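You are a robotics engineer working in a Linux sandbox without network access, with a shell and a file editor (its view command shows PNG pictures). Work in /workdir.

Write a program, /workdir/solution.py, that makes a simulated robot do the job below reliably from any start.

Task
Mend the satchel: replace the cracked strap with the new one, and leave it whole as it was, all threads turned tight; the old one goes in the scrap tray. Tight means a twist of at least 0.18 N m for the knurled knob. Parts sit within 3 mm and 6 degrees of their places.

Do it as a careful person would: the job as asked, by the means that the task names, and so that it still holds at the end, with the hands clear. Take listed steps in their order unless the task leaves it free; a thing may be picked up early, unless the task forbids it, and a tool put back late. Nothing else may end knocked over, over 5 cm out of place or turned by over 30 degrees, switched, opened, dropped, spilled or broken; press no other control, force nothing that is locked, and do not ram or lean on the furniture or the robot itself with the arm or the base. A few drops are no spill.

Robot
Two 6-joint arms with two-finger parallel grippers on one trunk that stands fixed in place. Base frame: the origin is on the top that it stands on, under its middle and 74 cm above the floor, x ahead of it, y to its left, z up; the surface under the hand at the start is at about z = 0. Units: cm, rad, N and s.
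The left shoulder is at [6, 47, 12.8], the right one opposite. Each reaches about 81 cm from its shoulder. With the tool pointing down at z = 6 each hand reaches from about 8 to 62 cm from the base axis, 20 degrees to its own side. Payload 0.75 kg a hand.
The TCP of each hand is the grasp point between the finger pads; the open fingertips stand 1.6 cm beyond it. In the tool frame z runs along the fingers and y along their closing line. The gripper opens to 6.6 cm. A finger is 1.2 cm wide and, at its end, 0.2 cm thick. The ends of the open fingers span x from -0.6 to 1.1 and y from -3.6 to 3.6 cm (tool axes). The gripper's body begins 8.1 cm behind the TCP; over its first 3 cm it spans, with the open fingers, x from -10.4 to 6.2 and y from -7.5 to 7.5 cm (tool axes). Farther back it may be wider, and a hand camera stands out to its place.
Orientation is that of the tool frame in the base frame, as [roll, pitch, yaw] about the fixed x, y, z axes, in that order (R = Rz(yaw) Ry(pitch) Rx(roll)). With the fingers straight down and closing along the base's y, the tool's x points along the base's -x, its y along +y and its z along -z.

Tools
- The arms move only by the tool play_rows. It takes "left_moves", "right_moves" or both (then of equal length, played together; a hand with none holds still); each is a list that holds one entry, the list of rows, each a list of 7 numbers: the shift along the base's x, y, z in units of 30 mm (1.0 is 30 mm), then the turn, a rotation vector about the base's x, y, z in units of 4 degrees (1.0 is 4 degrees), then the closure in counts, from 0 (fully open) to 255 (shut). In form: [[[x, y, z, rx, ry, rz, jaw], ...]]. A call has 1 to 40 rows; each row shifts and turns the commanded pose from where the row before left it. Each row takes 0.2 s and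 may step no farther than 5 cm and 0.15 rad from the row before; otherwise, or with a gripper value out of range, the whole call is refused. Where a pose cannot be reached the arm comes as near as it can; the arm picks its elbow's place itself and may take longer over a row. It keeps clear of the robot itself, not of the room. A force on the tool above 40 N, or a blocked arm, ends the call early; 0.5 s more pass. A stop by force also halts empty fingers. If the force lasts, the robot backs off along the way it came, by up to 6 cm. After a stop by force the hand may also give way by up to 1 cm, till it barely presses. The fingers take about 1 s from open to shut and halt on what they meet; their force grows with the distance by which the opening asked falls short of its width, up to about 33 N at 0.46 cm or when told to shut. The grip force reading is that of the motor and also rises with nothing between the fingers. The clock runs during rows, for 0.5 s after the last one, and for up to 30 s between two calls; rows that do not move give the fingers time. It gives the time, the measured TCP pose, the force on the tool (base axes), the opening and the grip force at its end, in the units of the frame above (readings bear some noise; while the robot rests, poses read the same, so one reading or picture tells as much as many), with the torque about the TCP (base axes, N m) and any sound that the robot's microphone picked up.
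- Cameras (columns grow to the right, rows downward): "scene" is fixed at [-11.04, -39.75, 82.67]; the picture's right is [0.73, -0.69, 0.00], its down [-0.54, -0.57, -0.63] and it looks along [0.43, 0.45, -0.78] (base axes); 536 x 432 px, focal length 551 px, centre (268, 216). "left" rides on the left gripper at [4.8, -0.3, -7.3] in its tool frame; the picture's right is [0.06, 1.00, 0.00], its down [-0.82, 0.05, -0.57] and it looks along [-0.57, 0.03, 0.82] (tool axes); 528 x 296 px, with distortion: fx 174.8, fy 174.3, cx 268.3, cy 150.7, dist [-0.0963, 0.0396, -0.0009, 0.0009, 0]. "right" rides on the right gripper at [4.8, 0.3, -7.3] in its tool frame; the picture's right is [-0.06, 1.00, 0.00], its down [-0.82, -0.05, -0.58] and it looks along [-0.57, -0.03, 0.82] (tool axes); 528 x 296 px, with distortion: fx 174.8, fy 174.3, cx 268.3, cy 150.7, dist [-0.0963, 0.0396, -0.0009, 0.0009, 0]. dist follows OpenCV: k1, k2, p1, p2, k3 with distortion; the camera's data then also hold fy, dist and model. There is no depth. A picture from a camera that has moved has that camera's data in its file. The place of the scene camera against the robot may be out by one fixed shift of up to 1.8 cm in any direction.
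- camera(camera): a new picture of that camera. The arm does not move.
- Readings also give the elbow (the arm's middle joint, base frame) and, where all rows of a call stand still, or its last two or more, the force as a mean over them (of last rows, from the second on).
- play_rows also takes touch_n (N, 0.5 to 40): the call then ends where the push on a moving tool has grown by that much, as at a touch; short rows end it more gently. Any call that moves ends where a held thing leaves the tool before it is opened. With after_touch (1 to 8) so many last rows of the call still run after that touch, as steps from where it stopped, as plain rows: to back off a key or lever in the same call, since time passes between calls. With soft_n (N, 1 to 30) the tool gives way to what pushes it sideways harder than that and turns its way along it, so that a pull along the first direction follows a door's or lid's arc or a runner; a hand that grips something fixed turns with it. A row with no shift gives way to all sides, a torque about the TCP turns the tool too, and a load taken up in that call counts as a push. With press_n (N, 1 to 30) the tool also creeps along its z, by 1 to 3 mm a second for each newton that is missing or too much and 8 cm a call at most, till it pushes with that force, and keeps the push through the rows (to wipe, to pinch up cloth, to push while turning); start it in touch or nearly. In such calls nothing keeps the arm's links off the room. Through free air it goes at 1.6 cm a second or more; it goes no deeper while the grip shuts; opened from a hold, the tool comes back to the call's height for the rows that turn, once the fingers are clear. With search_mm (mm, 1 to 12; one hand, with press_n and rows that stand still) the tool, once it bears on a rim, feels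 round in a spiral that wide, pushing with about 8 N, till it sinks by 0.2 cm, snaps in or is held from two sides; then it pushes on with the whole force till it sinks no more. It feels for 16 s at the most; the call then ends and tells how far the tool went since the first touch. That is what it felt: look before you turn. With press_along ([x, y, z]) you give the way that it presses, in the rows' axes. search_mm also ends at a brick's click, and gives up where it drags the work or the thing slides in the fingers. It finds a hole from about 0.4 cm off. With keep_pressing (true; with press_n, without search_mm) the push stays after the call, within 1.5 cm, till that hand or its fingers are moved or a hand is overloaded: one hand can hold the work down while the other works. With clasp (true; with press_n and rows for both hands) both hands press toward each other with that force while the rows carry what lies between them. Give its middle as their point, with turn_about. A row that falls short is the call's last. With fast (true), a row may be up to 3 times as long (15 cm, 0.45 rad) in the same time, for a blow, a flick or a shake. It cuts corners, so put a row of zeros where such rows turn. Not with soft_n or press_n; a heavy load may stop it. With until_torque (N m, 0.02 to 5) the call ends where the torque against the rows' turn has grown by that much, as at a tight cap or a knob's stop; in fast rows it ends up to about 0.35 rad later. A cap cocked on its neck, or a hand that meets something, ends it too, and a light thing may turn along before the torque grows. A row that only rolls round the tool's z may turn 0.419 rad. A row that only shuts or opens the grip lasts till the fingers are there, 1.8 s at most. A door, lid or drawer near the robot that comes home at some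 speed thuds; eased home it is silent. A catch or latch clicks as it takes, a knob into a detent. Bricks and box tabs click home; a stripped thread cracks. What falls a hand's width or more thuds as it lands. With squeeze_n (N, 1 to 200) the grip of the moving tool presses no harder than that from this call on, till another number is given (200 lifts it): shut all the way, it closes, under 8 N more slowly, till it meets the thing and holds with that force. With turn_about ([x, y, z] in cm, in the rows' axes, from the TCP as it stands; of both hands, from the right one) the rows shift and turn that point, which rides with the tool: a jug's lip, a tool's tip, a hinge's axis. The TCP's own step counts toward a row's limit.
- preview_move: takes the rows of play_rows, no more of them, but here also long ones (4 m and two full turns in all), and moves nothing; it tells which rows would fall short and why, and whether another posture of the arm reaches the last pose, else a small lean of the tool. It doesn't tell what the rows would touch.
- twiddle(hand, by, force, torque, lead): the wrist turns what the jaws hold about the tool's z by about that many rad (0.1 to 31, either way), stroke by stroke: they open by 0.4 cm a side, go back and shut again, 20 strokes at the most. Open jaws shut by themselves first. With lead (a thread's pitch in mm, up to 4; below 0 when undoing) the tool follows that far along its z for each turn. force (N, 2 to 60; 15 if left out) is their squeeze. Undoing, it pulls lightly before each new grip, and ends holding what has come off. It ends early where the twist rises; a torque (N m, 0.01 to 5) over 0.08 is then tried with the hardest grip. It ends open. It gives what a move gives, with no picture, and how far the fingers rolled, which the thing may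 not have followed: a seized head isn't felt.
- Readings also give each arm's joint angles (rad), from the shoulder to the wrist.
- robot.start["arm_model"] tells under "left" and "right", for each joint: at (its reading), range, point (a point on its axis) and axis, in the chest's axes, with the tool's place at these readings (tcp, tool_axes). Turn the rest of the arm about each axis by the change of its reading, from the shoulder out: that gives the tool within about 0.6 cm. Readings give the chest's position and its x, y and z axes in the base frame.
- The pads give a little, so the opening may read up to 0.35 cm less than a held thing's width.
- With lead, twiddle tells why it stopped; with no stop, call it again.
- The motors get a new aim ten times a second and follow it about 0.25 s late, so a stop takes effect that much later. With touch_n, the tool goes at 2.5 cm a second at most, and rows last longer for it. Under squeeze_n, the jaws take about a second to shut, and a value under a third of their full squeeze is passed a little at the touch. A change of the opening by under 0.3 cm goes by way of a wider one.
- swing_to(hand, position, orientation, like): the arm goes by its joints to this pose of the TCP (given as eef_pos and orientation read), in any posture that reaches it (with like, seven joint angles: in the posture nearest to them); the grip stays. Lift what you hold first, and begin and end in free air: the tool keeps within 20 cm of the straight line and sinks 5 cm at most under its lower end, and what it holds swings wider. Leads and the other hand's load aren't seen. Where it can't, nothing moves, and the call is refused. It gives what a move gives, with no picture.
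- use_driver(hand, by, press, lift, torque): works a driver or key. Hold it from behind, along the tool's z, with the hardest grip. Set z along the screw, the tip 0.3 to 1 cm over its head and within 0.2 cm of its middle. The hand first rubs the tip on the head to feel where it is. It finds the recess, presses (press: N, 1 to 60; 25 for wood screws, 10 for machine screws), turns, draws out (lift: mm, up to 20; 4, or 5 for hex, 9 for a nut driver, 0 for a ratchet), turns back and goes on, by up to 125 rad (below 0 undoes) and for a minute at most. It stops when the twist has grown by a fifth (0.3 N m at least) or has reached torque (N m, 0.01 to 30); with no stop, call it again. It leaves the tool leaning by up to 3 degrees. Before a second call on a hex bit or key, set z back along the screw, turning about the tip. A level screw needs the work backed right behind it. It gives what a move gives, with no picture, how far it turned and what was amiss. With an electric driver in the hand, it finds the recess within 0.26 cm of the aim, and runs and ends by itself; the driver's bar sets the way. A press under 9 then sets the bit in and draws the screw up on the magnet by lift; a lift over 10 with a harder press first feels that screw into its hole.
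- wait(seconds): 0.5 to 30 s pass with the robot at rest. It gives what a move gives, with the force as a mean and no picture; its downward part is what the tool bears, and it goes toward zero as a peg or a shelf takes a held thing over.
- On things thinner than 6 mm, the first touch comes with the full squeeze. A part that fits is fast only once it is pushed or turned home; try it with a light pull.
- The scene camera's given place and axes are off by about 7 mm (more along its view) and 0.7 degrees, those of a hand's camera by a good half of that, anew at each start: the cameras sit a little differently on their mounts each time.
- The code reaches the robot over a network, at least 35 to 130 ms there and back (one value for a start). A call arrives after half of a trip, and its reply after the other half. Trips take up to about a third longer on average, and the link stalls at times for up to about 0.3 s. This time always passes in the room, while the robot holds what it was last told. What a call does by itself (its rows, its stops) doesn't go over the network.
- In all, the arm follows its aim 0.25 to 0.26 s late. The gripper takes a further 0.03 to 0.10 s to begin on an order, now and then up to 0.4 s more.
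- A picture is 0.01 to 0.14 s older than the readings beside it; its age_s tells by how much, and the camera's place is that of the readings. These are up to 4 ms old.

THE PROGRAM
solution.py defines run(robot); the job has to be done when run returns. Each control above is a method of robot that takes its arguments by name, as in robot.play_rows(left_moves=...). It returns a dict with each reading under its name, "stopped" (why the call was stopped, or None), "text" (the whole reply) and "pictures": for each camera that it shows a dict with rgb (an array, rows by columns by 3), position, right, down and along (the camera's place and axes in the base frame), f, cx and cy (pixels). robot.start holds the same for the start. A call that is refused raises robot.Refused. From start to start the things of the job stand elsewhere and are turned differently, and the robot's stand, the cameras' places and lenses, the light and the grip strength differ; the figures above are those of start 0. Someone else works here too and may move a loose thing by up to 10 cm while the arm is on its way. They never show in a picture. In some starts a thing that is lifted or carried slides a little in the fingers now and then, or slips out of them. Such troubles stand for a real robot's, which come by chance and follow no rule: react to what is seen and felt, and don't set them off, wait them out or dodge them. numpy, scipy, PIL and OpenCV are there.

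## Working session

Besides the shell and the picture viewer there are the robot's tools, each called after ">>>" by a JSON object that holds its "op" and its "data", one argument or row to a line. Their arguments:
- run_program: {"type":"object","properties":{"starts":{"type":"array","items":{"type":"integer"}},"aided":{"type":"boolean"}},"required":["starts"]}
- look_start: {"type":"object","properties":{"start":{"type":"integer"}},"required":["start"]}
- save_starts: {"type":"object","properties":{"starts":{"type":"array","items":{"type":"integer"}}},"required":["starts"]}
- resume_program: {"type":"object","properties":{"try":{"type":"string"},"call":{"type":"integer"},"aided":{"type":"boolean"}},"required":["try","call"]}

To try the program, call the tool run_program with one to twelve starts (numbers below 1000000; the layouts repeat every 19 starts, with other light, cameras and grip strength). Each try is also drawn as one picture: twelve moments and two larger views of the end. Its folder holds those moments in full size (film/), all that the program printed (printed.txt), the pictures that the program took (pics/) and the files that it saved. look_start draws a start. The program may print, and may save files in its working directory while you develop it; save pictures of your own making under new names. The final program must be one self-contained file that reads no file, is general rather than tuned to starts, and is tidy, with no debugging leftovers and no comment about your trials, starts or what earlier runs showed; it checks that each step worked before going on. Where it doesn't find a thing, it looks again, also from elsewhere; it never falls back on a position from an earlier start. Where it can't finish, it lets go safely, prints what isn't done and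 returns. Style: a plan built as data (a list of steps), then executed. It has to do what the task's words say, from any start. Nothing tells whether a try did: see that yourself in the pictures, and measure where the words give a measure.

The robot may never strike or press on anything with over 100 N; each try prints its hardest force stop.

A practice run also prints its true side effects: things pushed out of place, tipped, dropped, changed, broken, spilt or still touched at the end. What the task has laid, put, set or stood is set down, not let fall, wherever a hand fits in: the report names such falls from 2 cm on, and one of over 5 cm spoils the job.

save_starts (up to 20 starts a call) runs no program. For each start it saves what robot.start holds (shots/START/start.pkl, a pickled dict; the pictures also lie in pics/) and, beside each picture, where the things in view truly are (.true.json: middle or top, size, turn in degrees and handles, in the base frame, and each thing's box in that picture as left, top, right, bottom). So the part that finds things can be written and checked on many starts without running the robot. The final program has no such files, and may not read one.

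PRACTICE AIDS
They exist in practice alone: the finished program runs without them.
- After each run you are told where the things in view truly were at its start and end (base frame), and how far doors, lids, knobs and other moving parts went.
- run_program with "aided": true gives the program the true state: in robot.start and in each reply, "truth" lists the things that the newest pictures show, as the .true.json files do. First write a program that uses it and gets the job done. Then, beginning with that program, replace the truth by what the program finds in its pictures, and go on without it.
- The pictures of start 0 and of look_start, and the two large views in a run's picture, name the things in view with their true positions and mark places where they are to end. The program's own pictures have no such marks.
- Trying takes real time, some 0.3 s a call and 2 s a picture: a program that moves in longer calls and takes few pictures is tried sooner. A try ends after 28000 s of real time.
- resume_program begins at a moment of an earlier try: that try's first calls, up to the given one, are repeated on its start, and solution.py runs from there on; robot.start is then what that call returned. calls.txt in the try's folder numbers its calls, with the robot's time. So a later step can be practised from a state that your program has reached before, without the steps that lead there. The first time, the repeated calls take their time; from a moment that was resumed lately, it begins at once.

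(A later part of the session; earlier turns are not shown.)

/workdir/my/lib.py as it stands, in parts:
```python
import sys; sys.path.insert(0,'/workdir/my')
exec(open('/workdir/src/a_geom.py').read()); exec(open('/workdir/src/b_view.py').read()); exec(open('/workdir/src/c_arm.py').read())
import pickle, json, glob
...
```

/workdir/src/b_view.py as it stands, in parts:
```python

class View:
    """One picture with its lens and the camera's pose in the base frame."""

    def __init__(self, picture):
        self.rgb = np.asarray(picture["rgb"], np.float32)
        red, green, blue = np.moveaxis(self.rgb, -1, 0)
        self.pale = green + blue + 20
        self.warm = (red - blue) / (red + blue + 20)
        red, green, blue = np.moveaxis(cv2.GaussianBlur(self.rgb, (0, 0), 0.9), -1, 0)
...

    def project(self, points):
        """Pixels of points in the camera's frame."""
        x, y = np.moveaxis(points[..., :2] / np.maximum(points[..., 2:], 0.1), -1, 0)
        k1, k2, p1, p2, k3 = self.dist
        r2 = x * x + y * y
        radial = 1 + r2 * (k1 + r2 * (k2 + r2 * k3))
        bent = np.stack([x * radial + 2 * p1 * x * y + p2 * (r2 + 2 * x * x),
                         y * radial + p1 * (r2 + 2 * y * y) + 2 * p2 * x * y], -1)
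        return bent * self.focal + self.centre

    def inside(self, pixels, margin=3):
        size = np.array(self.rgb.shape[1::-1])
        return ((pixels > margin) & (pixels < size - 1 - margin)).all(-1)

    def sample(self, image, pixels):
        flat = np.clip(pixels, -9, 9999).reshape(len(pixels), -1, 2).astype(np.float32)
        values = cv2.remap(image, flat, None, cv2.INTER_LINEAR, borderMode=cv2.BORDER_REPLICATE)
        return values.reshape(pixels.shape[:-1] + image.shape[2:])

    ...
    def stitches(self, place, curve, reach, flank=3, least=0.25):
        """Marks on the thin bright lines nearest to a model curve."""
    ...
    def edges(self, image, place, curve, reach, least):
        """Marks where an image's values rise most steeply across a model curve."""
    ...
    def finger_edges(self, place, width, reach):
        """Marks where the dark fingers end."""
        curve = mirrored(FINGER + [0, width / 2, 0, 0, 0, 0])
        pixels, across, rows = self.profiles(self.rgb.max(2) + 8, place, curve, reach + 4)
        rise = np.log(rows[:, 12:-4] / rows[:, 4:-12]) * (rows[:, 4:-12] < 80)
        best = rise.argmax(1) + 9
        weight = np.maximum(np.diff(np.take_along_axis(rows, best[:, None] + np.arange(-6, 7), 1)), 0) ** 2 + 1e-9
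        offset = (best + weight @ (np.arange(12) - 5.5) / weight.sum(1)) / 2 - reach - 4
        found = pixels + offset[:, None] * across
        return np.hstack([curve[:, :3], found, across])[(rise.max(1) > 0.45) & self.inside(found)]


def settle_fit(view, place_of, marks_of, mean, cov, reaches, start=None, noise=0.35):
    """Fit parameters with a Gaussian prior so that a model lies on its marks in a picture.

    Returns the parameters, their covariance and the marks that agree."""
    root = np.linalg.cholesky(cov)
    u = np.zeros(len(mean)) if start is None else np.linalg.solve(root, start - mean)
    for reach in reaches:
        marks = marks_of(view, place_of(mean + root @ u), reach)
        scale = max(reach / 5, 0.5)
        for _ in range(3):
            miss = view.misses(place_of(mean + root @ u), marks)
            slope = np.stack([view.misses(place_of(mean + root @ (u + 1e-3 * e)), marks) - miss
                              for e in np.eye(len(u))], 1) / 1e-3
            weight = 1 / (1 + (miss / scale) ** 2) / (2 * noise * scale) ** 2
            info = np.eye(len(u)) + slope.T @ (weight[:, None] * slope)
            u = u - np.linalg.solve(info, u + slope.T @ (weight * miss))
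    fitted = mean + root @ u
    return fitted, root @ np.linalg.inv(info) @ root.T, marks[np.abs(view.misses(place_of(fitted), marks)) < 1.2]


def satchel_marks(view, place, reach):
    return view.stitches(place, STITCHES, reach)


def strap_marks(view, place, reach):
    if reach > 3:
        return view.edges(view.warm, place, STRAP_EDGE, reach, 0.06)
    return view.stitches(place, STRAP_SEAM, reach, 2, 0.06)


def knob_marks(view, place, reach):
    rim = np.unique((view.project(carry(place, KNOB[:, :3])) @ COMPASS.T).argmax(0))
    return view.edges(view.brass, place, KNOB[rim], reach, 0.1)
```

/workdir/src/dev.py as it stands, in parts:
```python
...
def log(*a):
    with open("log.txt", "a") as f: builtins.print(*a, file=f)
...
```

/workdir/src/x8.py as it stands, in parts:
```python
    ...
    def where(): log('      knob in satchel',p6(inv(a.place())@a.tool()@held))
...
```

View /workdir/my/a.png

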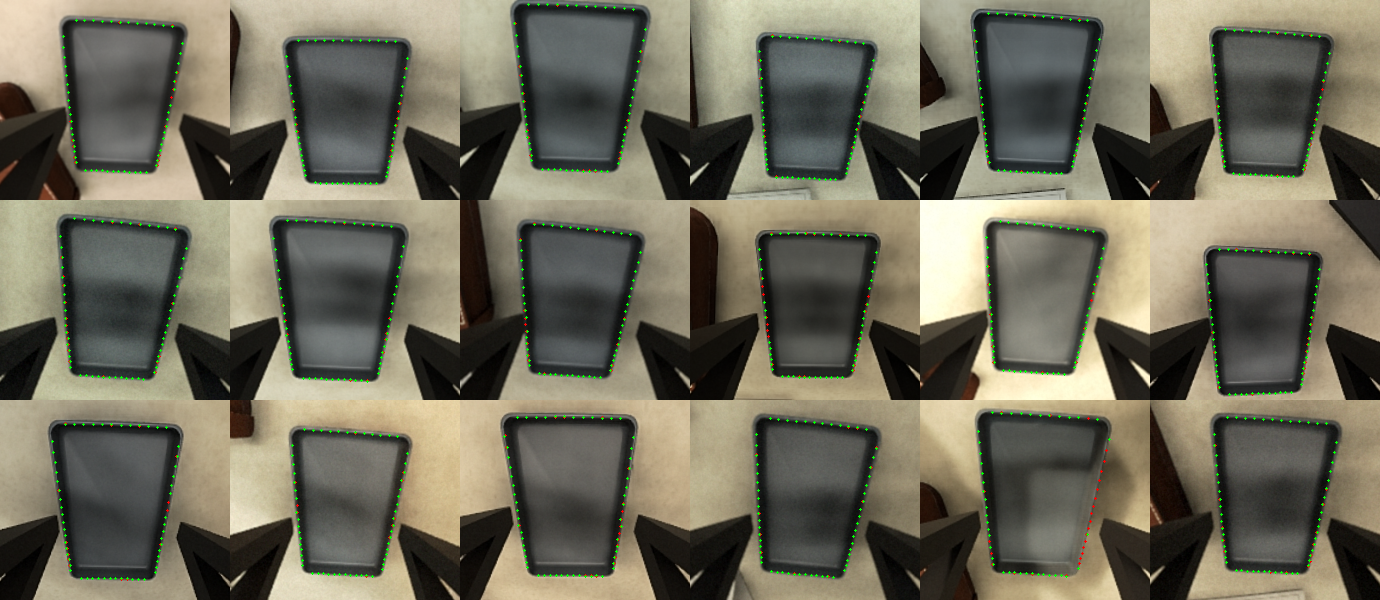

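```bash
cd /workdir/src; mkdir -p old; cp a_geom.py b_view.py c_arm.py dev.py old/; mv x*.py old/
cat > a_geom.py <<'EOF'
"""Mend the satchel: swap its cracked strap for the new one and screw the knob back on tight.

Lengths are in cm and poses are 4x4 matrices in the base frame. The joints are soft and their readings are off by some
degrees, so every fine move is made against what the hand's own camera sees.
"""
from collections import namedtuple
from functools import cached_property

import cv2
import numpy as np
from scipy.spatial.transform import Rotation

X, Y, Z = np.eye(3)
DEG = np.pi / 180


class Trouble(Exception):
    """A step did not work."""


# ---------------------------------------------------------------- geometry

def pose(position=(0, 0, 0), turn=(0, 0, 0)):
    """A rigid motion from a shift and a rotation vector or matrix."""
    turn = np.asarray(turn, float)
    t = np.eye(4)
    t[:3, :3] = turn if turn.ndim == 2 else cv2.Rodrigues(turn)[0]
    t[:3, 3] = position
    return t


DOWN = pose(turn=np.diag([-1.0, 1.0, -1.0]))


def spot(x, y, z, yaw=0):
    """A tool pose with the fingers straight down, its yaw in degrees."""
    return pose((x, y, z), yaw * DEG * Z) @ DOWN


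def nudge(v):
    return pose(v[:3], v[3:6])


def inv(t):
    return pose(-t[:3, :3].T @ t[:3, 3], t[:3, :3].T)


def carry(t, points):
    return np.asarray(points, float) @ t[:3, :3].T + t[:3, 3]


def gap(a, b):
    """Shift and rotation vector, in base axes, that take pose b to pose a."""
    return np.r_[a[:3, 3] - b[:3, 3], Rotation.from_matrix(a[:3, :3] @ b[:3, :3].T).as_rotvec()]


def moved(t, v):
    """Pose t shifted, and turned about its own origin, in base axes."""
    v = np.r_[v, np.zeros(6 - len(v))]
    return pose(t[:3, 3] + v[:3], nudge(v)[:3, :3] @ t[:3, :3])


def heading(t):
    return np.arctan2(t[1, 0], t[0, 0])


def levelled(t):
    return pose(t[:3, 3], heading(t) * Z)


def wrap(angle):
    return (angle + np.pi) % (2 * np.pi) - np.pi


def norm(v):
    return float(np.linalg.norm(v))


def squared(axes):
    """The rotation nearest to three rounded axes."""
    u, _, vt = np.linalg.svd(np.array(axes, float).T)
    return u @ vt


def line(a, b, n):
    """Rows of point and direction along a straight edge."""
    a, b = np.array(a, float), np.array(b, float)
    share = (np.arange(n)[:, None] + 0.5) / n
    return np.hstack([a + (b - a) * share, np.tile((b - a) / norm(b - a), (n, 1))])


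def arc(centre, radius, first, last, n):
    """Rows of point and direction along a level arc, its angles in degrees."""
    a = (first + (last - first) * (np.arange(n) + 0.5) / n) * DEG
    out = np.stack([np.cos(a), np.sin(a), 0 * a], 1)
    return np.hstack([centre + radius * out, np.sign(last - first) * np.cross(Z, out)])


def mirrored(*curves):
    """Curves and their image across y = 0, all running the same way round."""
    half = np.vstack(curves)
    return np.vstack([half, half * [1, -1, 1, -1, 1, -1]])


def flanks(curve, inner, outer):
    """Pairs of points to the right and to the left of a level curve."""
    side = np.cross(curve[:, 3:], Z)
    return np.stack([curve[:, :3] + inner * side, curve[:, :3] - outer * side], 1)


# ---------------------------------------------------------------- shapes
# The satchel's frame lies on its flap at the foot of the stud, x toward the handle; a fitted strap has the same frame.
# The frames of the knob and the tray lie under their middles.

FLAP_Z, STUD_TOP, TRAY_FLOOR = 6.0, 1.15, 0.4
STRAP_MIDDLE, STRAP_ENDS = np.array([-2.6, 0, 0]), np.array([[-9, 0, 0], [3.8, 0, 0]])
STITCHES = mirrored(
    line((-2.3, 2.3, 0), (-2.3, 9.95, 0), 16), arc((0.5, 9.95, 0), 2.8, 180, 90, 8),
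    line((0.5, 12.75, 0), (7.95, 12.75, 0), 13), line((8.25, 12.4, 0), (8.25, 0, 0), 18),
    line((-8.77, 2.0, -0.34), (-8.77, 10.65, -0.34), 16), arc((-6.77, 10.65, -0.34), 2.0, 180, 90, 6),
    line((-6.77, 12.65, -0.34), (-1.95, 12.65, -0.34), 8))
STRAP_SEAM = mirrored(
    line((-8.75, 0, 0.4), (-8.75, 0.2, 0.4), 1), line((-8.62, 0.38, 0.4), (-7.35, 1.35, 0.4), 6),
    line((-7.1, 1.42, 0.4), (-4.8, 1.42, 0.4), 6), line((-2.6, 1.42, 0.4), (2.08, 1.42, 0.4), 10),
    arc((2.08, 0, 0.4), 1.42, 90, 0, 5))
STRAP_EDGE = mirrored(
    line((-9, 0.45, 0.4), (-7.35, 1.7, 0.4), 5), line((-7.2, 1.7, 0.4), (-4.7, 1.7, 0.4), 5),
    line((-3, 1.7, 0.4), (2.1, 1.7, 0.4), 10), arc((2.1, 0, 0.4), 1.7, 90, 0, 6))
LEATHER_AND_KEEPER = np.array([[(-1.3, y, 0.4), (-3.9, y, 0.4)] for y in np.linspace(-1.1, 1.1, 8)])
TRAY_RIM = mirrored(
    line((-8.2, 0, 2.5), (-8.2, 4.4, 2.5), 6), line((-7.4, 5.2, 2.5), (7.4, 5.2, 2.5), 18),
    line((8.2, 4.4, 2.5), (8.2, 0, 2.5), 6))
KNOB_RINGS = np.vstack([arc((0, 0, z), r, 360, 0, 72) for r, z in ((1.2, 0), (1.3, 0.86), (0.93, 1.25), (0.45, 1.55))])
COMPASS = arc((0, 0, 0), 1, 0, 360, 36)[:, :2]
FINGER = np.vstack([line((1.611, 1.928, -2.35), (0.908, 0.318, 1.216), 14),
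                    line((0.613, 0.003, 1.535), (0.229, -0.011, 1.504), 3),
                    line((-0.335, 0.054, 0.934), (-1.943, 0.504, -3.425), 14)])
EOF
python3 - <<'EOF'
s=open('b_view.py').read()
old=s[s.index("class View:"):s.index("    def project(")]
new='''# ---------------------------------------------------------------- pictures

class View:
    """One picture with its lens and the camera's pose in the base frame."""

    def __init__(self, picture):
        self.rgb = np.asarray(picture["rgb"], np.float32)
        red, green, blue = np.moveaxis(self.rgb, -1, 0)
        self.pale = green + blue + 20
        self.warm = (red - blue) / (red + blue + 20)
        self.dark = -np.log(red + 10)
        red, green, blue = np.moveaxis(cv2.GaussianBlur(self.rgb, (0, 0), 0.9), -1, 0)
        self.brass = (green - blue) / (green + blue + 10)
        self.tan = np.clip(np.log((red + 6) / (green + 6)) + 0.12, 0, np.abs(np.log((green + 6) / (blue + 6)))) ** 2
        self.focal = np.array([picture["f"], picture.get("fy", picture["f"])])
        self.centre = np.array([picture["cx"], picture["cy"]]) - 0.5
        self.dist = picture.get("dist", np.zeros(5))
        self.pose = pose(picture["position"], squared([picture[k] for k in ("right", "down", "along")]))

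    @cached_property
    def thread(self):
        """High near thin bright lines on red leather."""
        lines = cv2.morphologyEx(np.log(self.pale), cv2.MORPH_TOPHAT, np.ones((5, 5)))
        lines *= cv2.blur(self.warm, (9, 9)) > 0.22
        return cv2.GaussianBlur(cv2.dilate(lines, np.ones((5, 5))), (0, 0), 2)

    @cached_property
    def slate(self):
        """High on blue-grey, and unknown on the black of the robot."""
        light = self.rgb.mean(2)
        return np.where(light > 0.3 * np.percentile(light, 80), -self.warm - 0.05 * np.log(light + 1), np.nan)

'''
s=s.replace(old,"\n\n"+new).replace("\n\n\n\n# ---","\n\n# ---")
s=s.replace("curve = mirrored(FINGER + [0, width / 2, 0, 0, 0, 0])","curve = mirrored(FINGER + [0, width / 2, 0, 0, 0, 0])")
s=s.replace('''

def settle_fit(''','''
    def search(self, kind, z, area):
        """Level places at height z where the picture looks like a kind of thing, with scores of up to 1."""
        pad = int(np.linalg.norm(kind.pairs[..., :2], axis=-1).max() / kind.cell) + 2
        xs, ys = (np.arange(low - pad * kind.cell, high + pad * kind.cell, kind.cell) for low, high in area)
        grid = np.stack(np.broadcast_arrays(xs[:, None], ys, z + kind.pairs[..., 2].mean()), -1)
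        points = carry(inv(self.pose), grid)
        pixels = self.project(points)
        seen = (np.linalg.norm(points[..., :2], axis=-1) < 2.2 * points[..., 2]) & self.inside(pixels, 1)
        top = np.where(seen, self.sample(getattr(self, kind.image), pixels), np.nan) / kind.contrast
        rows, columns = len(xs) - 2 * pad, len(ys) - 2 * pad
        scores = np.zeros((len(kind.yaws), rows, columns), np.float32)
        for score, yaw in zip(scores, kind.yaws):
            cells = np.rint(carry(pose(turn=yaw * Z), kind.pairs)[..., :2] / kind.cell).astype(int) + pad
            for (a, b), (c, d) in cells:
                rise = top[a:a + rows, b:b + columns] - top[c:c + rows, d:d + columns]
                score += np.where(np.isnan(rise), 0.2, np.clip(rise, -0.5, 1)) / len(cells)
        best = scores.max(0)
        peaks = np.argwhere((best == cv2.dilate(best, np.ones((pad, pad)))) & (best > kind.least))
        return [(best[i, j], pose((xs[i + pad], ys[j + pad], z), kind.yaws[scores[:, i, j].argmax()] * Z))
                for i, j in peaks]


def fit_model(''')
old=s[s.index("def satchel_marks("):]
new='''def satchel_marks(view, place, reach):
    return view.stitches(place, STITCHES, reach)


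def strap_marks(view, place, reach):
    if reach > 3:
        return view.edges(view.tan, place, STRAP_EDGE, reach, 0.04)
    return view.stitches(place, STRAP_SEAM, reach, 2, 0.06)


def tray_marks(view, place, reach):
    return view.edges(view.dark, place, TRAY_RIM, reach, 0.25)


def knob_marks(view, place, reach):
    rim = np.unique((view.project(carry(place, KNOB_RINGS[:, :3])) @ COMPASS.T).argmax(0))
    return view.edges(view.brass, place, KNOB_RINGS[rim], reach, 0.1)


def spread(shift, height, tilt, yaw):
    """Standard deviations of a pose, its angles given in degrees."""
    return np.array([shift, shift, height, tilt * DEG, tilt * DEG, yaw * DEG])


# A kind of thing is first searched for: the named image should be higher by `contrast` at the first point of each
# pair than at the second. It is then fitted to its marks, of which `enough` have to agree.
Kind = namedtuple("Kind", "name image pairs contrast yaws cell least marks enough sd")
SATCHEL = Kind("satchel", "thread", flanks(STITCHES[::2], 0, -2.2), 0.3, np.arange(-88, 89, 4) * DEG, 0.5, 0.3,
               satchel_marks, 45, spread(2, 0.02, 0.1, 6))
TRAY = Kind("scrap tray", "slate", flanks(TRAY_RIM, 1.1, 1.7), 0.09, np.arange(-90, 90, 6) * DEG, 0.6, 0.45,
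            tray_marks, 24, spread(2, 0.3, 1, 6))
NEW_STRAP = Kind("new strap", "tan", np.vstack([flanks(STRAP_EDGE, 0.6, 0.7), LEATHER_AND_KEEPER]), 0.15,
                 np.arange(0, 360, 8) * DEG, 0.4, 0.55, strap_marks, 32, spread(1.2, 0.7, 8, 6))
KNOB = Kind("knob", "brass", flanks(arc((0, 0, 0.7), 1.3, 360, 0, 16), 0.5, 0.6), 0.15, [0], 0.2, 0.6,
            knob_marks, 12, spread(0.6, 0.02, 0.1, 0.1))
'''
s=s.replace(old,new)
open('b_view.py','w').write(s)
EOF
cat > c_arm.py <<'EOF'


# ---------------------------------------------------------------- an arm

JOINTS = [0, 1, 3, 4, 5, 6]                         # the readings that belong to real joints
BENT = [0.2, 1.6, 0, 1.3, 0.8]                      # a working posture, from the second joint on
WRIST, STRETCH = 20.0, 59.8                         # TCP to wrist; shoulder to wrist at the most
ELBOW_ROOM = 2.5                                    # how far the elbow may go behind the shoulder, toward a wall
SPIN = 2.97                                         # the last joint's range to either side
OPEN = 6.6
# What an arm estimates: its joints' offsets, its camera's seat, the watched thing's pose and the tool's play.
OFFSETS, MOUNT, THING, SLACK = (slice(i, i + 6) for i in (0, 6, 12, 18))
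MOUNT_SD, SLACK_SD = spread(0.5, 0.5, 0.3, 0.3), spread(0.06, 0.06, 0.12, 0.12)


class Arm:
    """One arm: its kinematics, what its camera has taught about its errors, and its moves."""

    def __init__(self, robot, side):
        self.robot, self.side = robot, side
        start = robot.start
        model = start["arm_model"][side]
        chest = pose(start["chest position"], squared(start["chest axes"]))
        self.zero = np.array(model["at"])[JOINTS]
        self.limits = np.array(model["range"])[JOINTS]
        self.pivots = carry(chest, np.array(model["point"])[JOINTS])
        axes = np.array(model["axis"])[JOINTS] @ chest[:3, :3].T
        self.axes = axes / np.linalg.norm(axes, axis=1, keepdims=True)
        self.home = chest @ pose(model["tcp"], squared(model["tool_axes"]))
        self.clockwise = np.sign(self.axes[5] @ self.home[:3, 2])
        self.jaw, self.sense, self.bias = 0, None, None
        self.take(start)
        self.aim = self.q.copy()
        self.mount = inv(self.forward(self.q)) @ View(start["pictures"][side]).pose
        self.kind, self.origin, self.state = None, np.eye(4), np.zeros(24)
        self.cov = np.diag(np.r_[np.array([1, 1.2, 1.2, 2.5, 2.5, 2.5]) * DEG, MOUNT_SD, np.ones(6), SLACK_SD] ** 2)

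    # kinematics, by the readings

    def links(self, q):
        frames = [np.eye(4)]
        for pivot, axis, angle in zip(self.pivots, self.axes, q - self.zero):
            turn = cv2.Rodrigues(axis * angle)[0]
            frames.append(frames[-1] @ pose(pivot - turn @ pivot, turn))
        return frames

    def forward(self, q):
        return self.links(q)[-1] @ self.home

    def jacobian(self, q):
        frames = self.links(q)
        tcp = (frames[-1] @ self.home)[:3, 3]
        axes = np.array([f[:3, :3] @ a for f, a in zip(frames, self.axes)])
        pivots = np.array([carry(f, p) for f, p in zip(frames, self.pivots)])
        return np.hstack([np.cross(axes, tcp - pivots), axes]).T

    def inverse(self, target, q):
        """Joint angles near q for a pose, or None if it is out of reach."""
        for _ in range(40):
            miss = gap(target, self.forward(q))
            if np.abs(miss).max() < 1e-5:
                return q
            step = np.linalg.lstsq(self.jacobian(q), miss, rcond=1e-5)[0]
            q = q + step * min(1, 0.3 / np.abs(step).max())
        return None

    def take(self, reply):
        """Keep the readings of a reply; the pose refines the rounded joint angles."""
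        read = pose(reply[self.side + "_eef_pos"],
                    Rotation.from_euler("xyz", reply[self.side + "_orientation"]).as_matrix())
        angles = np.array(reply[self.side + "_joint angles"])[JOINTS]
        noise = np.r_[[0.015] * 3, [6e-4] * 3]
        both = np.vstack([self.jacobian(angles) / noise[:, None], np.eye(6) / 1e-3])
        miss = np.r_[gap(read, self.forward(angles)) / noise, np.zeros(6)]
        self.q = angles + np.linalg.lstsq(both, miss, rcond=None)[0]
        self.width = reply[self.side + "_grip_width"]
        self.force = np.array(reply[self.side + "_contact_force"])
        self.twist = -np.array(reply[self.side + "_wrist_torque"]) @ read[:3, 2]

    # kinematics, as they truly are

    def tool(self, q=None, state=None):
        state = self.state if state is None else state
        return moved(self.forward((self.q if q is None else q) + state[OFFSETS]), state[SLACK])

    def camera(self, state=None):
        state = self.state if state is None else state
        return self.tool(state=state) @ self.mount @ nudge(state[MOUNT])

    def place(self, state=None):
        """Where the watched thing is."""
        return moved(self.origin, (self.state if state is None else state)[THING])

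    def angles_for(self, target, seed):
        """The joint readings near a seed at which the tool is truly at a pose, or None."""
        q = self.inverse(moved(target, -self.state[SLACK]), seed + self.state[OFFSETS])
        return None if q is None else q - self.state[OFFSETS]

    def posture(self, target):
        """Joint readings for a pose that keep the arm within its limits and off the wall, or None."""
        yaw = heading(target @ DOWN)
        q = self.angles_for(moved(target, np.r_[0, 0, 0, -yaw * Z]), np.r_[self.zero[0], BENT])
        if q is not None:
            q[5] -= self.clockwise * yaw
            q = self.angles_for(target, q)
        if q is None:
            return None
        near = self.q[5] + wrap(q[5] - self.q[5])
        q[5] = np.clip(near if abs(near) < SPIN + 0.3 else wrap(near), -SPIN, SPIN)
        links = self.links(q)
        stretch = norm(carry(links[-1] @ self.home, -WRIST * Z) - self.pivots[1])
        behind = abs(carry(links[2], self.pivots[2])[1]) - abs(self.pivots[1][1])
        within = ((q > self.limits[:, 0] + 0.05) & (q < self.limits[:, 1] - 0.05)).all()
        return q if within and stretch < STRETCH and behind < ELBOW_ROOM else None

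    def reach(self, target):
        """Joint readings for a pose, with the tool leaned about its TCP no more than it takes to get there."""
        about = np.cross(Z, target[:3, 3] - self.pivots[1])
        for lean in sorted(np.arange(-48, 49, 2) * DEG, key=abs):
            q = self.posture(moved(target, np.r_[0, 0, 0, lean * about / norm(about)]))
            if q is not None:
                return q
        raise Trouble(f"the {self.side} arm cannot reach {np.round(target[:3, 3])}")

    # learning from pictures

    def forget(self, part, mean, sd):
        self.state[part] = mean
        self.cov[part, :] = self.cov[:, part] = 0
        self.cov[part, part] = np.diag(np.square(sd))

    def watch(self, kind, place):
        self.kind, self.origin = kind, place
        self.forget(THING, 0, kind.sd)
        self.cov[OFFSETS, OFFSETS] += np.eye(6) * (0.1 * DEG) ** 2

    def doubt(self, shift=0.25, yaw=1.0):
        """Allow for the watched thing having slid."""
        self.cov[THING, THING] += np.diag(spread(shift, 0, 0, yaw) ** 2)

    def picture(self):
        view = View(self.robot.camera(camera=self.side)["pictures"][self.side])
        self.forget(SLACK, 0, SLACK_SD)
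        view.pose = self.camera()
        return view

    def fit_mount(self, view):
        """Learn from the fingers' outline how the camera sits on the hand."""
        def place_of(v):
            return inv(self.mount @ nudge(v))

        def marks_of(view, place, reach):
            return view.finger_edges(place, self.width, reach)

        fits = [fit_model(view, place_of, marks_of, np.zeros(6), np.diag(MOUNT_SD ** 2), (30, 20, 12, 6, 3),
                          np.r_[0, 0, z, 0, 0, 0]) for z in (0, -0.9, 0.9)]
        mount, cov, marks = max(fits, key=lambda fit: len(fit[2]))
        if len(marks) < 48:
            return False
        self.forget(MOUNT, mount, np.zeros(6))
        self.cov[MOUNT, MOUNT] = cov
        return True

    def fit(self, view, guesses=None):
        """Learn where the hand is against the watched thing, starting from the estimate or from fresh guesses."""
        def place_of(state):
            return inv(self.camera(state)) @ self.place(state)

        fits = []
        for guess in guesses or [None]:
            if guess is None:
                self.doubt(0.05, 0.1)
            else:
                self.origin = guess
                self.forget(THING, 0, self.kind.sd)
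            for reaches in [(8, 5, 3, 3)] if guess is None else [(8, 5, 3, 3), (18, 12, 8, 5, 3, 3)]:
                fits.append((self.origin, *fit_model(view, place_of, self.kind.marks, self.state, self.cov, reaches)))
        origin, state, cov, marks = max(fits, key=lambda fit: len(fit[3]))
        self.seen = len(marks)
        if len(marks) < self.kind.enough:
            return False
        self.origin, self.state, self.cov = origin, state, cov
        view.pose = self.camera()
        return True

    # moves

    def play(self, aims, **options):
        """Send the command through a list of joint angles, one row each."""
        poses = [self.forward(q) for q in [self.aim, *aims]]
        steps = [gap(b, a) for a, b in zip(poses, poses[1:])]
        rows = [[*map(float, s[:3] / 3), *map(float, s[3:] / (4 * DEG)), self.jaw] for s in steps]
        reply = self.robot.play_rows(**{self.side + "_moves": [rows]}, **options)
        self.take(reply)
        self.aim = self.q.copy() if reply["stopped"] else aims[-1]
        if reply["stopped"]:
            raise Trouble(reply["stopped"])

    def anchor(self):
        """Name the commanded pose outright, in free air, so that it is known exactly."""
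        here, aim = self.forward(self.q), self.q.copy()
        self.take(self.robot.swing_to(hand=self.side, position=here[:3, 3].tolist(),
                                      orientation=Rotation.from_matrix(here[:3, :3]).as_euler("xyz").tolist()))
        self.aim = aim

    def lead(self, q, sense=0):
        """How far the command has to lead the joints, against the arm's weight and their friction."""
        lever = norm((carry(self.forward(q), -WRIST * Z) - self.pivots[1])[:2])
        return (np.array([0, -0.41 * lever, -9, 0, 0, 0]) + sense * np.array([5, 0.25 * lever, 8, 2, 2, 5])) * 1e-3

    def relax(self):
        """Bring the command to the middle of the friction, where the joints rest most firmly."""
        self.play([self.q + self.lead(self.q)])

    def glide(self, target, pace=2.5):
        """Move the TCP in a straight line to a pose; the wrist turns the way that its joints allow."""
        way, here = self.reach(target) - self.q, self.tool()[:3, 3]
        shift = target[:3, 3] - here
        rows = int(np.ceil(max(norm(shift) / pace, np.abs(way).max() / 0.1, 1.5) * 1.6))
        path = [self.q] * 3
        for share in (1 - np.cos(np.pi * np.arange(1, rows + 1) / rows)) / 2:
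            between = self.q + way * share
            q = self.angles_for(pose(here + shift * share, self.tool(between)[:3, :3]), between)
            path.append(between if q is None else np.r_[q[:5], np.clip(q[5], -SPIN, SPIN)])
        aims = [q + self.lead(q, np.clip((q - before) / 2e-3, -1, 1)) for before, q in zip(path, path[3:])]
        for i in range(0, len(aims), 40):
            self.play(aims[i:i + 40])

    def rise(self, height):
        """Go straight up by so much, gently at first; returns how far the tool came."""
        start = self.tool()
        self.glide(moved(start, height * Z), pace=max(height / 4, 0.25))
        return self.tool()[2, 3] - start[2, 3]

    def settle(self, target, within=0.05, towards=-Z):
        """Come to a pose finely: every joint arrives from the same side, so its friction repeats."""
        goal = self.reach(target)
        sense = np.sign(np.linalg.solve(self.jacobian(goal), np.r_[towards, 0, 0, 0]) + 1e-3)
        if not np.array_equal(sense, self.sense):
            self.sense, self.bias = sense, np.zeros(6)
        run_up = 2 * (self.lead(goal, sense) - self.lead(goal)) + 0.008 * sense
        for attempt in range(7):
            aim = goal + self.lead(goal, sense) + self.bias
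            self.play([aim - share * run_up for share in (1, 1, 0.45, 0.25, 0.1, 0, 0)])
            miss = gap(self.tool(), self.tool(goal))
            self.bias = self.bias + (goal - self.q) * (0.9 if norm(miss[:3]) > 0.25 else 0.5)
            if norm(miss[:3] * [1, 1, 0.4]) < within * (1 + attempt / 5) and norm(miss[3:]) < 0.6 * DEG:
                break

    def sink(self, depth, towards=-Z):
        """Go on from a settled pose in short steps; returns whether the tool came to bear on something."""
        start, aim, q = self.tool(), self.aim, self.q
        for asked in np.linspace(0, depth, int(np.ceil(depth / 0.2)) + 1)[1:]:
            goal = self.angles_for(moved(start, towards * asked), q)
            if goal is None:
                raise Trouble(f"the {self.side} arm cannot reach down")
            self.play([(self.aim + aim + goal - q) / 2, aim + goal - q])
            self.lag = asked - gap(self.tool(), start)[:3] @ towards
            if self.lag > 0.28 or (self.lag > 0.1 and -self.force @ towards > 3.5):
                return True
        return False

    def roll(self, angle):
        """Turn the last joint alone; a positive angle is clockwise from above."""
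        rows = int(np.ceil(abs(angle) / 0.25 + 1e-6))
        way = np.r_[np.zeros(5), angle * self.clockwise]
        self.play([self.aim + way * (i + 1) / rows for i in range(rows)])

    def roll_to(self, angle):
        self.roll(angle - self.aim[5] * self.clockwise)

    def open(self, width=OPEN):
        self.jaw = int(round(255 * (1 - width / OPEN)))
        self.play([self.aim])

    def shut(self, squeeze):
        self.jaw = 255
        self.play([self.aim], squeeze_n=squeeze)
EOF
```

```text
(no output)
```

```bash
cd /workdir && ls && ls src src/old my && cat src/a_geom.py
```

```text
my
pics
runs
shots
solution.py
src
start0
my:
V0.npy
V1.npy
V2.npy
a.png
b.png
base.py
cal.pkl
cal2.pkl
e1.py
e2.py
e3.py
e4.py
e5.py
g1.py
g2.py
id1.py
k1.py
k2.py
k3.py
k4.py
k5.py
k6.py
kin.pkl
lib.py
mont.py
ov0.png
ov1.png
ov2.png
ov3.png
overview.py
s0.py
s1.py
s2.py
s3.py
search.py
t1.py
t2.py
t3.py
t4.py
t5.py
t6.py
t7.py
t8.py
t9.py
vis0.py

src:
a_geom.py
b_view.py
build.sh
c_arm.py
dev.py
old

src/old:
a_geom.py
b_view.py
c_arm.py
dev.py
x1.py
x10.py
x11.py
x2.py
x3.py
x4.py
x5.py
x6.py
x7.py
x8.py
x9.py
"""Mend the satchel: swap its cracked strap for the new one and screw the knob back on tight.

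Lengths are in cm and poses are 4x4 matrices in the base frame. The joints are soft and their readings are off by some
degrees, so every fine move is made against what the hand's own camera sees.
"""
from collections import namedtuple
from functools import cached_property

import cv2
import numpy as np
from scipy.spatial.transform import Rotation

X, Y, Z = np.eye(3)
DEG = np.pi / 180


class Trouble(Exception):
    """A step did not work."""


# ---------------------------------------------------------------- geometry

def pose(position=(0, 0, 0), turn=(0, 0, 0)):
    """A rigid motion from a shift and a rotation vector or matrix."""
    turn = np.asarray(turn, float)
    t = np.eye(4)
    t[:3, :3] = turn if turn.ndim == 2 else cv2.Rodrigues(turn)[0]
    t[:3, 3] = position
    return t


DOWN = pose(turn=np.diag([-1.0, 1.0, -1.0]))


def spot(x, y, z, yaw=0):
    """A tool pose with the fingers straight down, its yaw in degrees."""
    return pose((x, y, z), yaw * DEG * Z) @ DOWN


def nudge(v):
    return pose(v[:3], v[3:6])


def inv(t):
    return pose(-t[:3, :3].T @ t[:3, 3], t[:3, :3].T)


def carry(t, points):
    return np.asarray(points, float) @ t[:3, :3].T + t[:3, 3]


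def gap(a, b):
    """Shift and rotation vector, in base axes, that take pose b to pose a."""
    return np.r_[a[:3, 3] - b[:3, 3], Rotation.from_matrix(a[:3, :3] @ b[:3, :3].T).as_rotvec()]


def moved(t, v):
    """Pose t shifted, and turned about its own origin, in base axes."""
    v = np.r_[v, np.zeros(6 - len(v))]
    return pose(t[:3, 3] + v[:3], nudge(v)[:3, :3] @ t[:3, :3])


def heading(t):
    return np.arctan2(t[1, 0], t[0, 0])


def levelled(t):
    return pose(t[:3, 3], heading(t) * Z)


def wrap(angle):
    return (angle + np.pi) % (2 * np.pi) - np.pi


def norm(v):
    return float(np.linalg.norm(v))


def squared(axes):
    """The rotation nearest to three rounded axes."""
    u, _, vt = np.linalg.svd(np.array(axes, float).T)
    return u @ vt


def line(a, b, n):
    """Rows of point and direction along a straight edge."""
    a, b = np.array(a, float), np.array(b, float)
    share = (np.arange(n)[:, None] + 0.5) / n
    return np.hstack([a + (b - a) * share, np.tile((b - a) / norm(b - a), (n, 1))])


def arc(centre, radius, first, last, n):
    """Rows of point and direction along a level arc, its angles in degrees."""
    a = (first + (last - first) * (np.arange(n) + 0.5) / n) * DEG
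    out = np.stack([np.cos(a), np.sin(a), 0 * a], 1)
    return np.hstack([centre + radius * out, np.sign(last - first) * np.cross(Z, out)])


def mirrored(*curves):
    """Curves and their image across y = 0, all running the same way round."""
    half = np.vstack(curves)
    return np.vstack([half, half * [1, -1, 1, -1, 1, -1]])


def flanks(curve, inner, outer):
    """Pairs of points to the right and to the left of a level curve."""
    side = np.cross(curve[:, 3:], Z)
    return np.stack([curve[:, :3] + inner * side, curve[:, :3] - outer * side], 1)


# ---------------------------------------------------------------- shapes
# The satchel's frame lies on its flap at the foot of the stud, x toward the handle; a fitted strap has the same frame.
# The frames of the knob and the tray lie under their middles.

FLAP_Z, STUD_TOP, TRAY_FLOOR = 6.0, 1.15, 0.4
STRAP_MIDDLE, STRAP_ENDS = np.array([-2.6, 0, 0]), np.array([[-9, 0, 0], [3.8, 0, 0]])
STITCHES = mirrored(
    line((-2.3, 2.3, 0), (-2.3, 9.95, 0), 16), arc((0.5, 9.95, 0), 2.8, 180, 90, 8),
    line((0.5, 12.75, 0), (7.95, 12.75, 0), 13), line((8.25, 12.4, 0), (8.25, 0, 0), 18),
    line((-8.77, 2.0, -0.34), (-8.77, 10.65, -0.34), 16), arc((-6.77, 10.65, -0.34), 2.0, 180, 90, 6),
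    line((-6.77, 12.65, -0.34), (-1.95, 12.65, -0.34), 8))
STRAP_SEAM = mirrored(
    line((-8.75, 0, 0.4), (-8.75, 0.2, 0.4), 1), line((-8.62, 0.38, 0.4), (-7.35, 1.35, 0.4), 6),
    line((-7.1, 1.42, 0.4), (-4.8, 1.42, 0.4), 6), line((-2.6, 1.42, 0.4), (2.08, 1.42, 0.4), 10),
    arc((2.08, 0, 0.4), 1.42, 90, 0, 5))
STRAP_EDGE = mirrored(
    line((-9, 0.45, 0.4), (-7.35, 1.7, 0.4), 5), line((-7.2, 1.7, 0.4), (-4.7, 1.7, 0.4), 5),
    line((-3, 1.7, 0.4), (2.1, 1.7, 0.4), 10), arc((2.1, 0, 0.4), 1.7, 90, 0, 6))
LEATHER_AND_KEEPER = np.array([[(-1.3, y, 0.4), (-3.9, y, 0.4)] for y in np.linspace(-1.1, 1.1, 8)])
TRAY_RIM = mirrored(
    line((-8.2, 0, 2.5), (-8.2, 4.4, 2.5), 6), line((-7.4, 5.2, 2.5), (7.4, 5.2, 2.5), 18),
    line((8.2, 4.4, 2.5), (8.2, 0, 2.5), 6))
KNOB_RINGS = np.vstack([arc((0, 0, z), r, 360, 0, 72) for r, z in ((1.2, 0), (1.3, 0.86), (0.93, 1.25), (0.45, 1.55))])
COMPASS = arc((0, 0, 0), 1, 0, 360, 36)[:, :2]
FINGER = np.vstack([line((1.611, 1.928, -2.35), (0.908, 0.318, 1.216), 14),
                    line((0.613, 0.003, 1.535), (0.229, -0.011, 1.504), 3),
                    line((-0.335, 0.054, 0.934), (-1.943, 0.504, -3.425), 14)])
```

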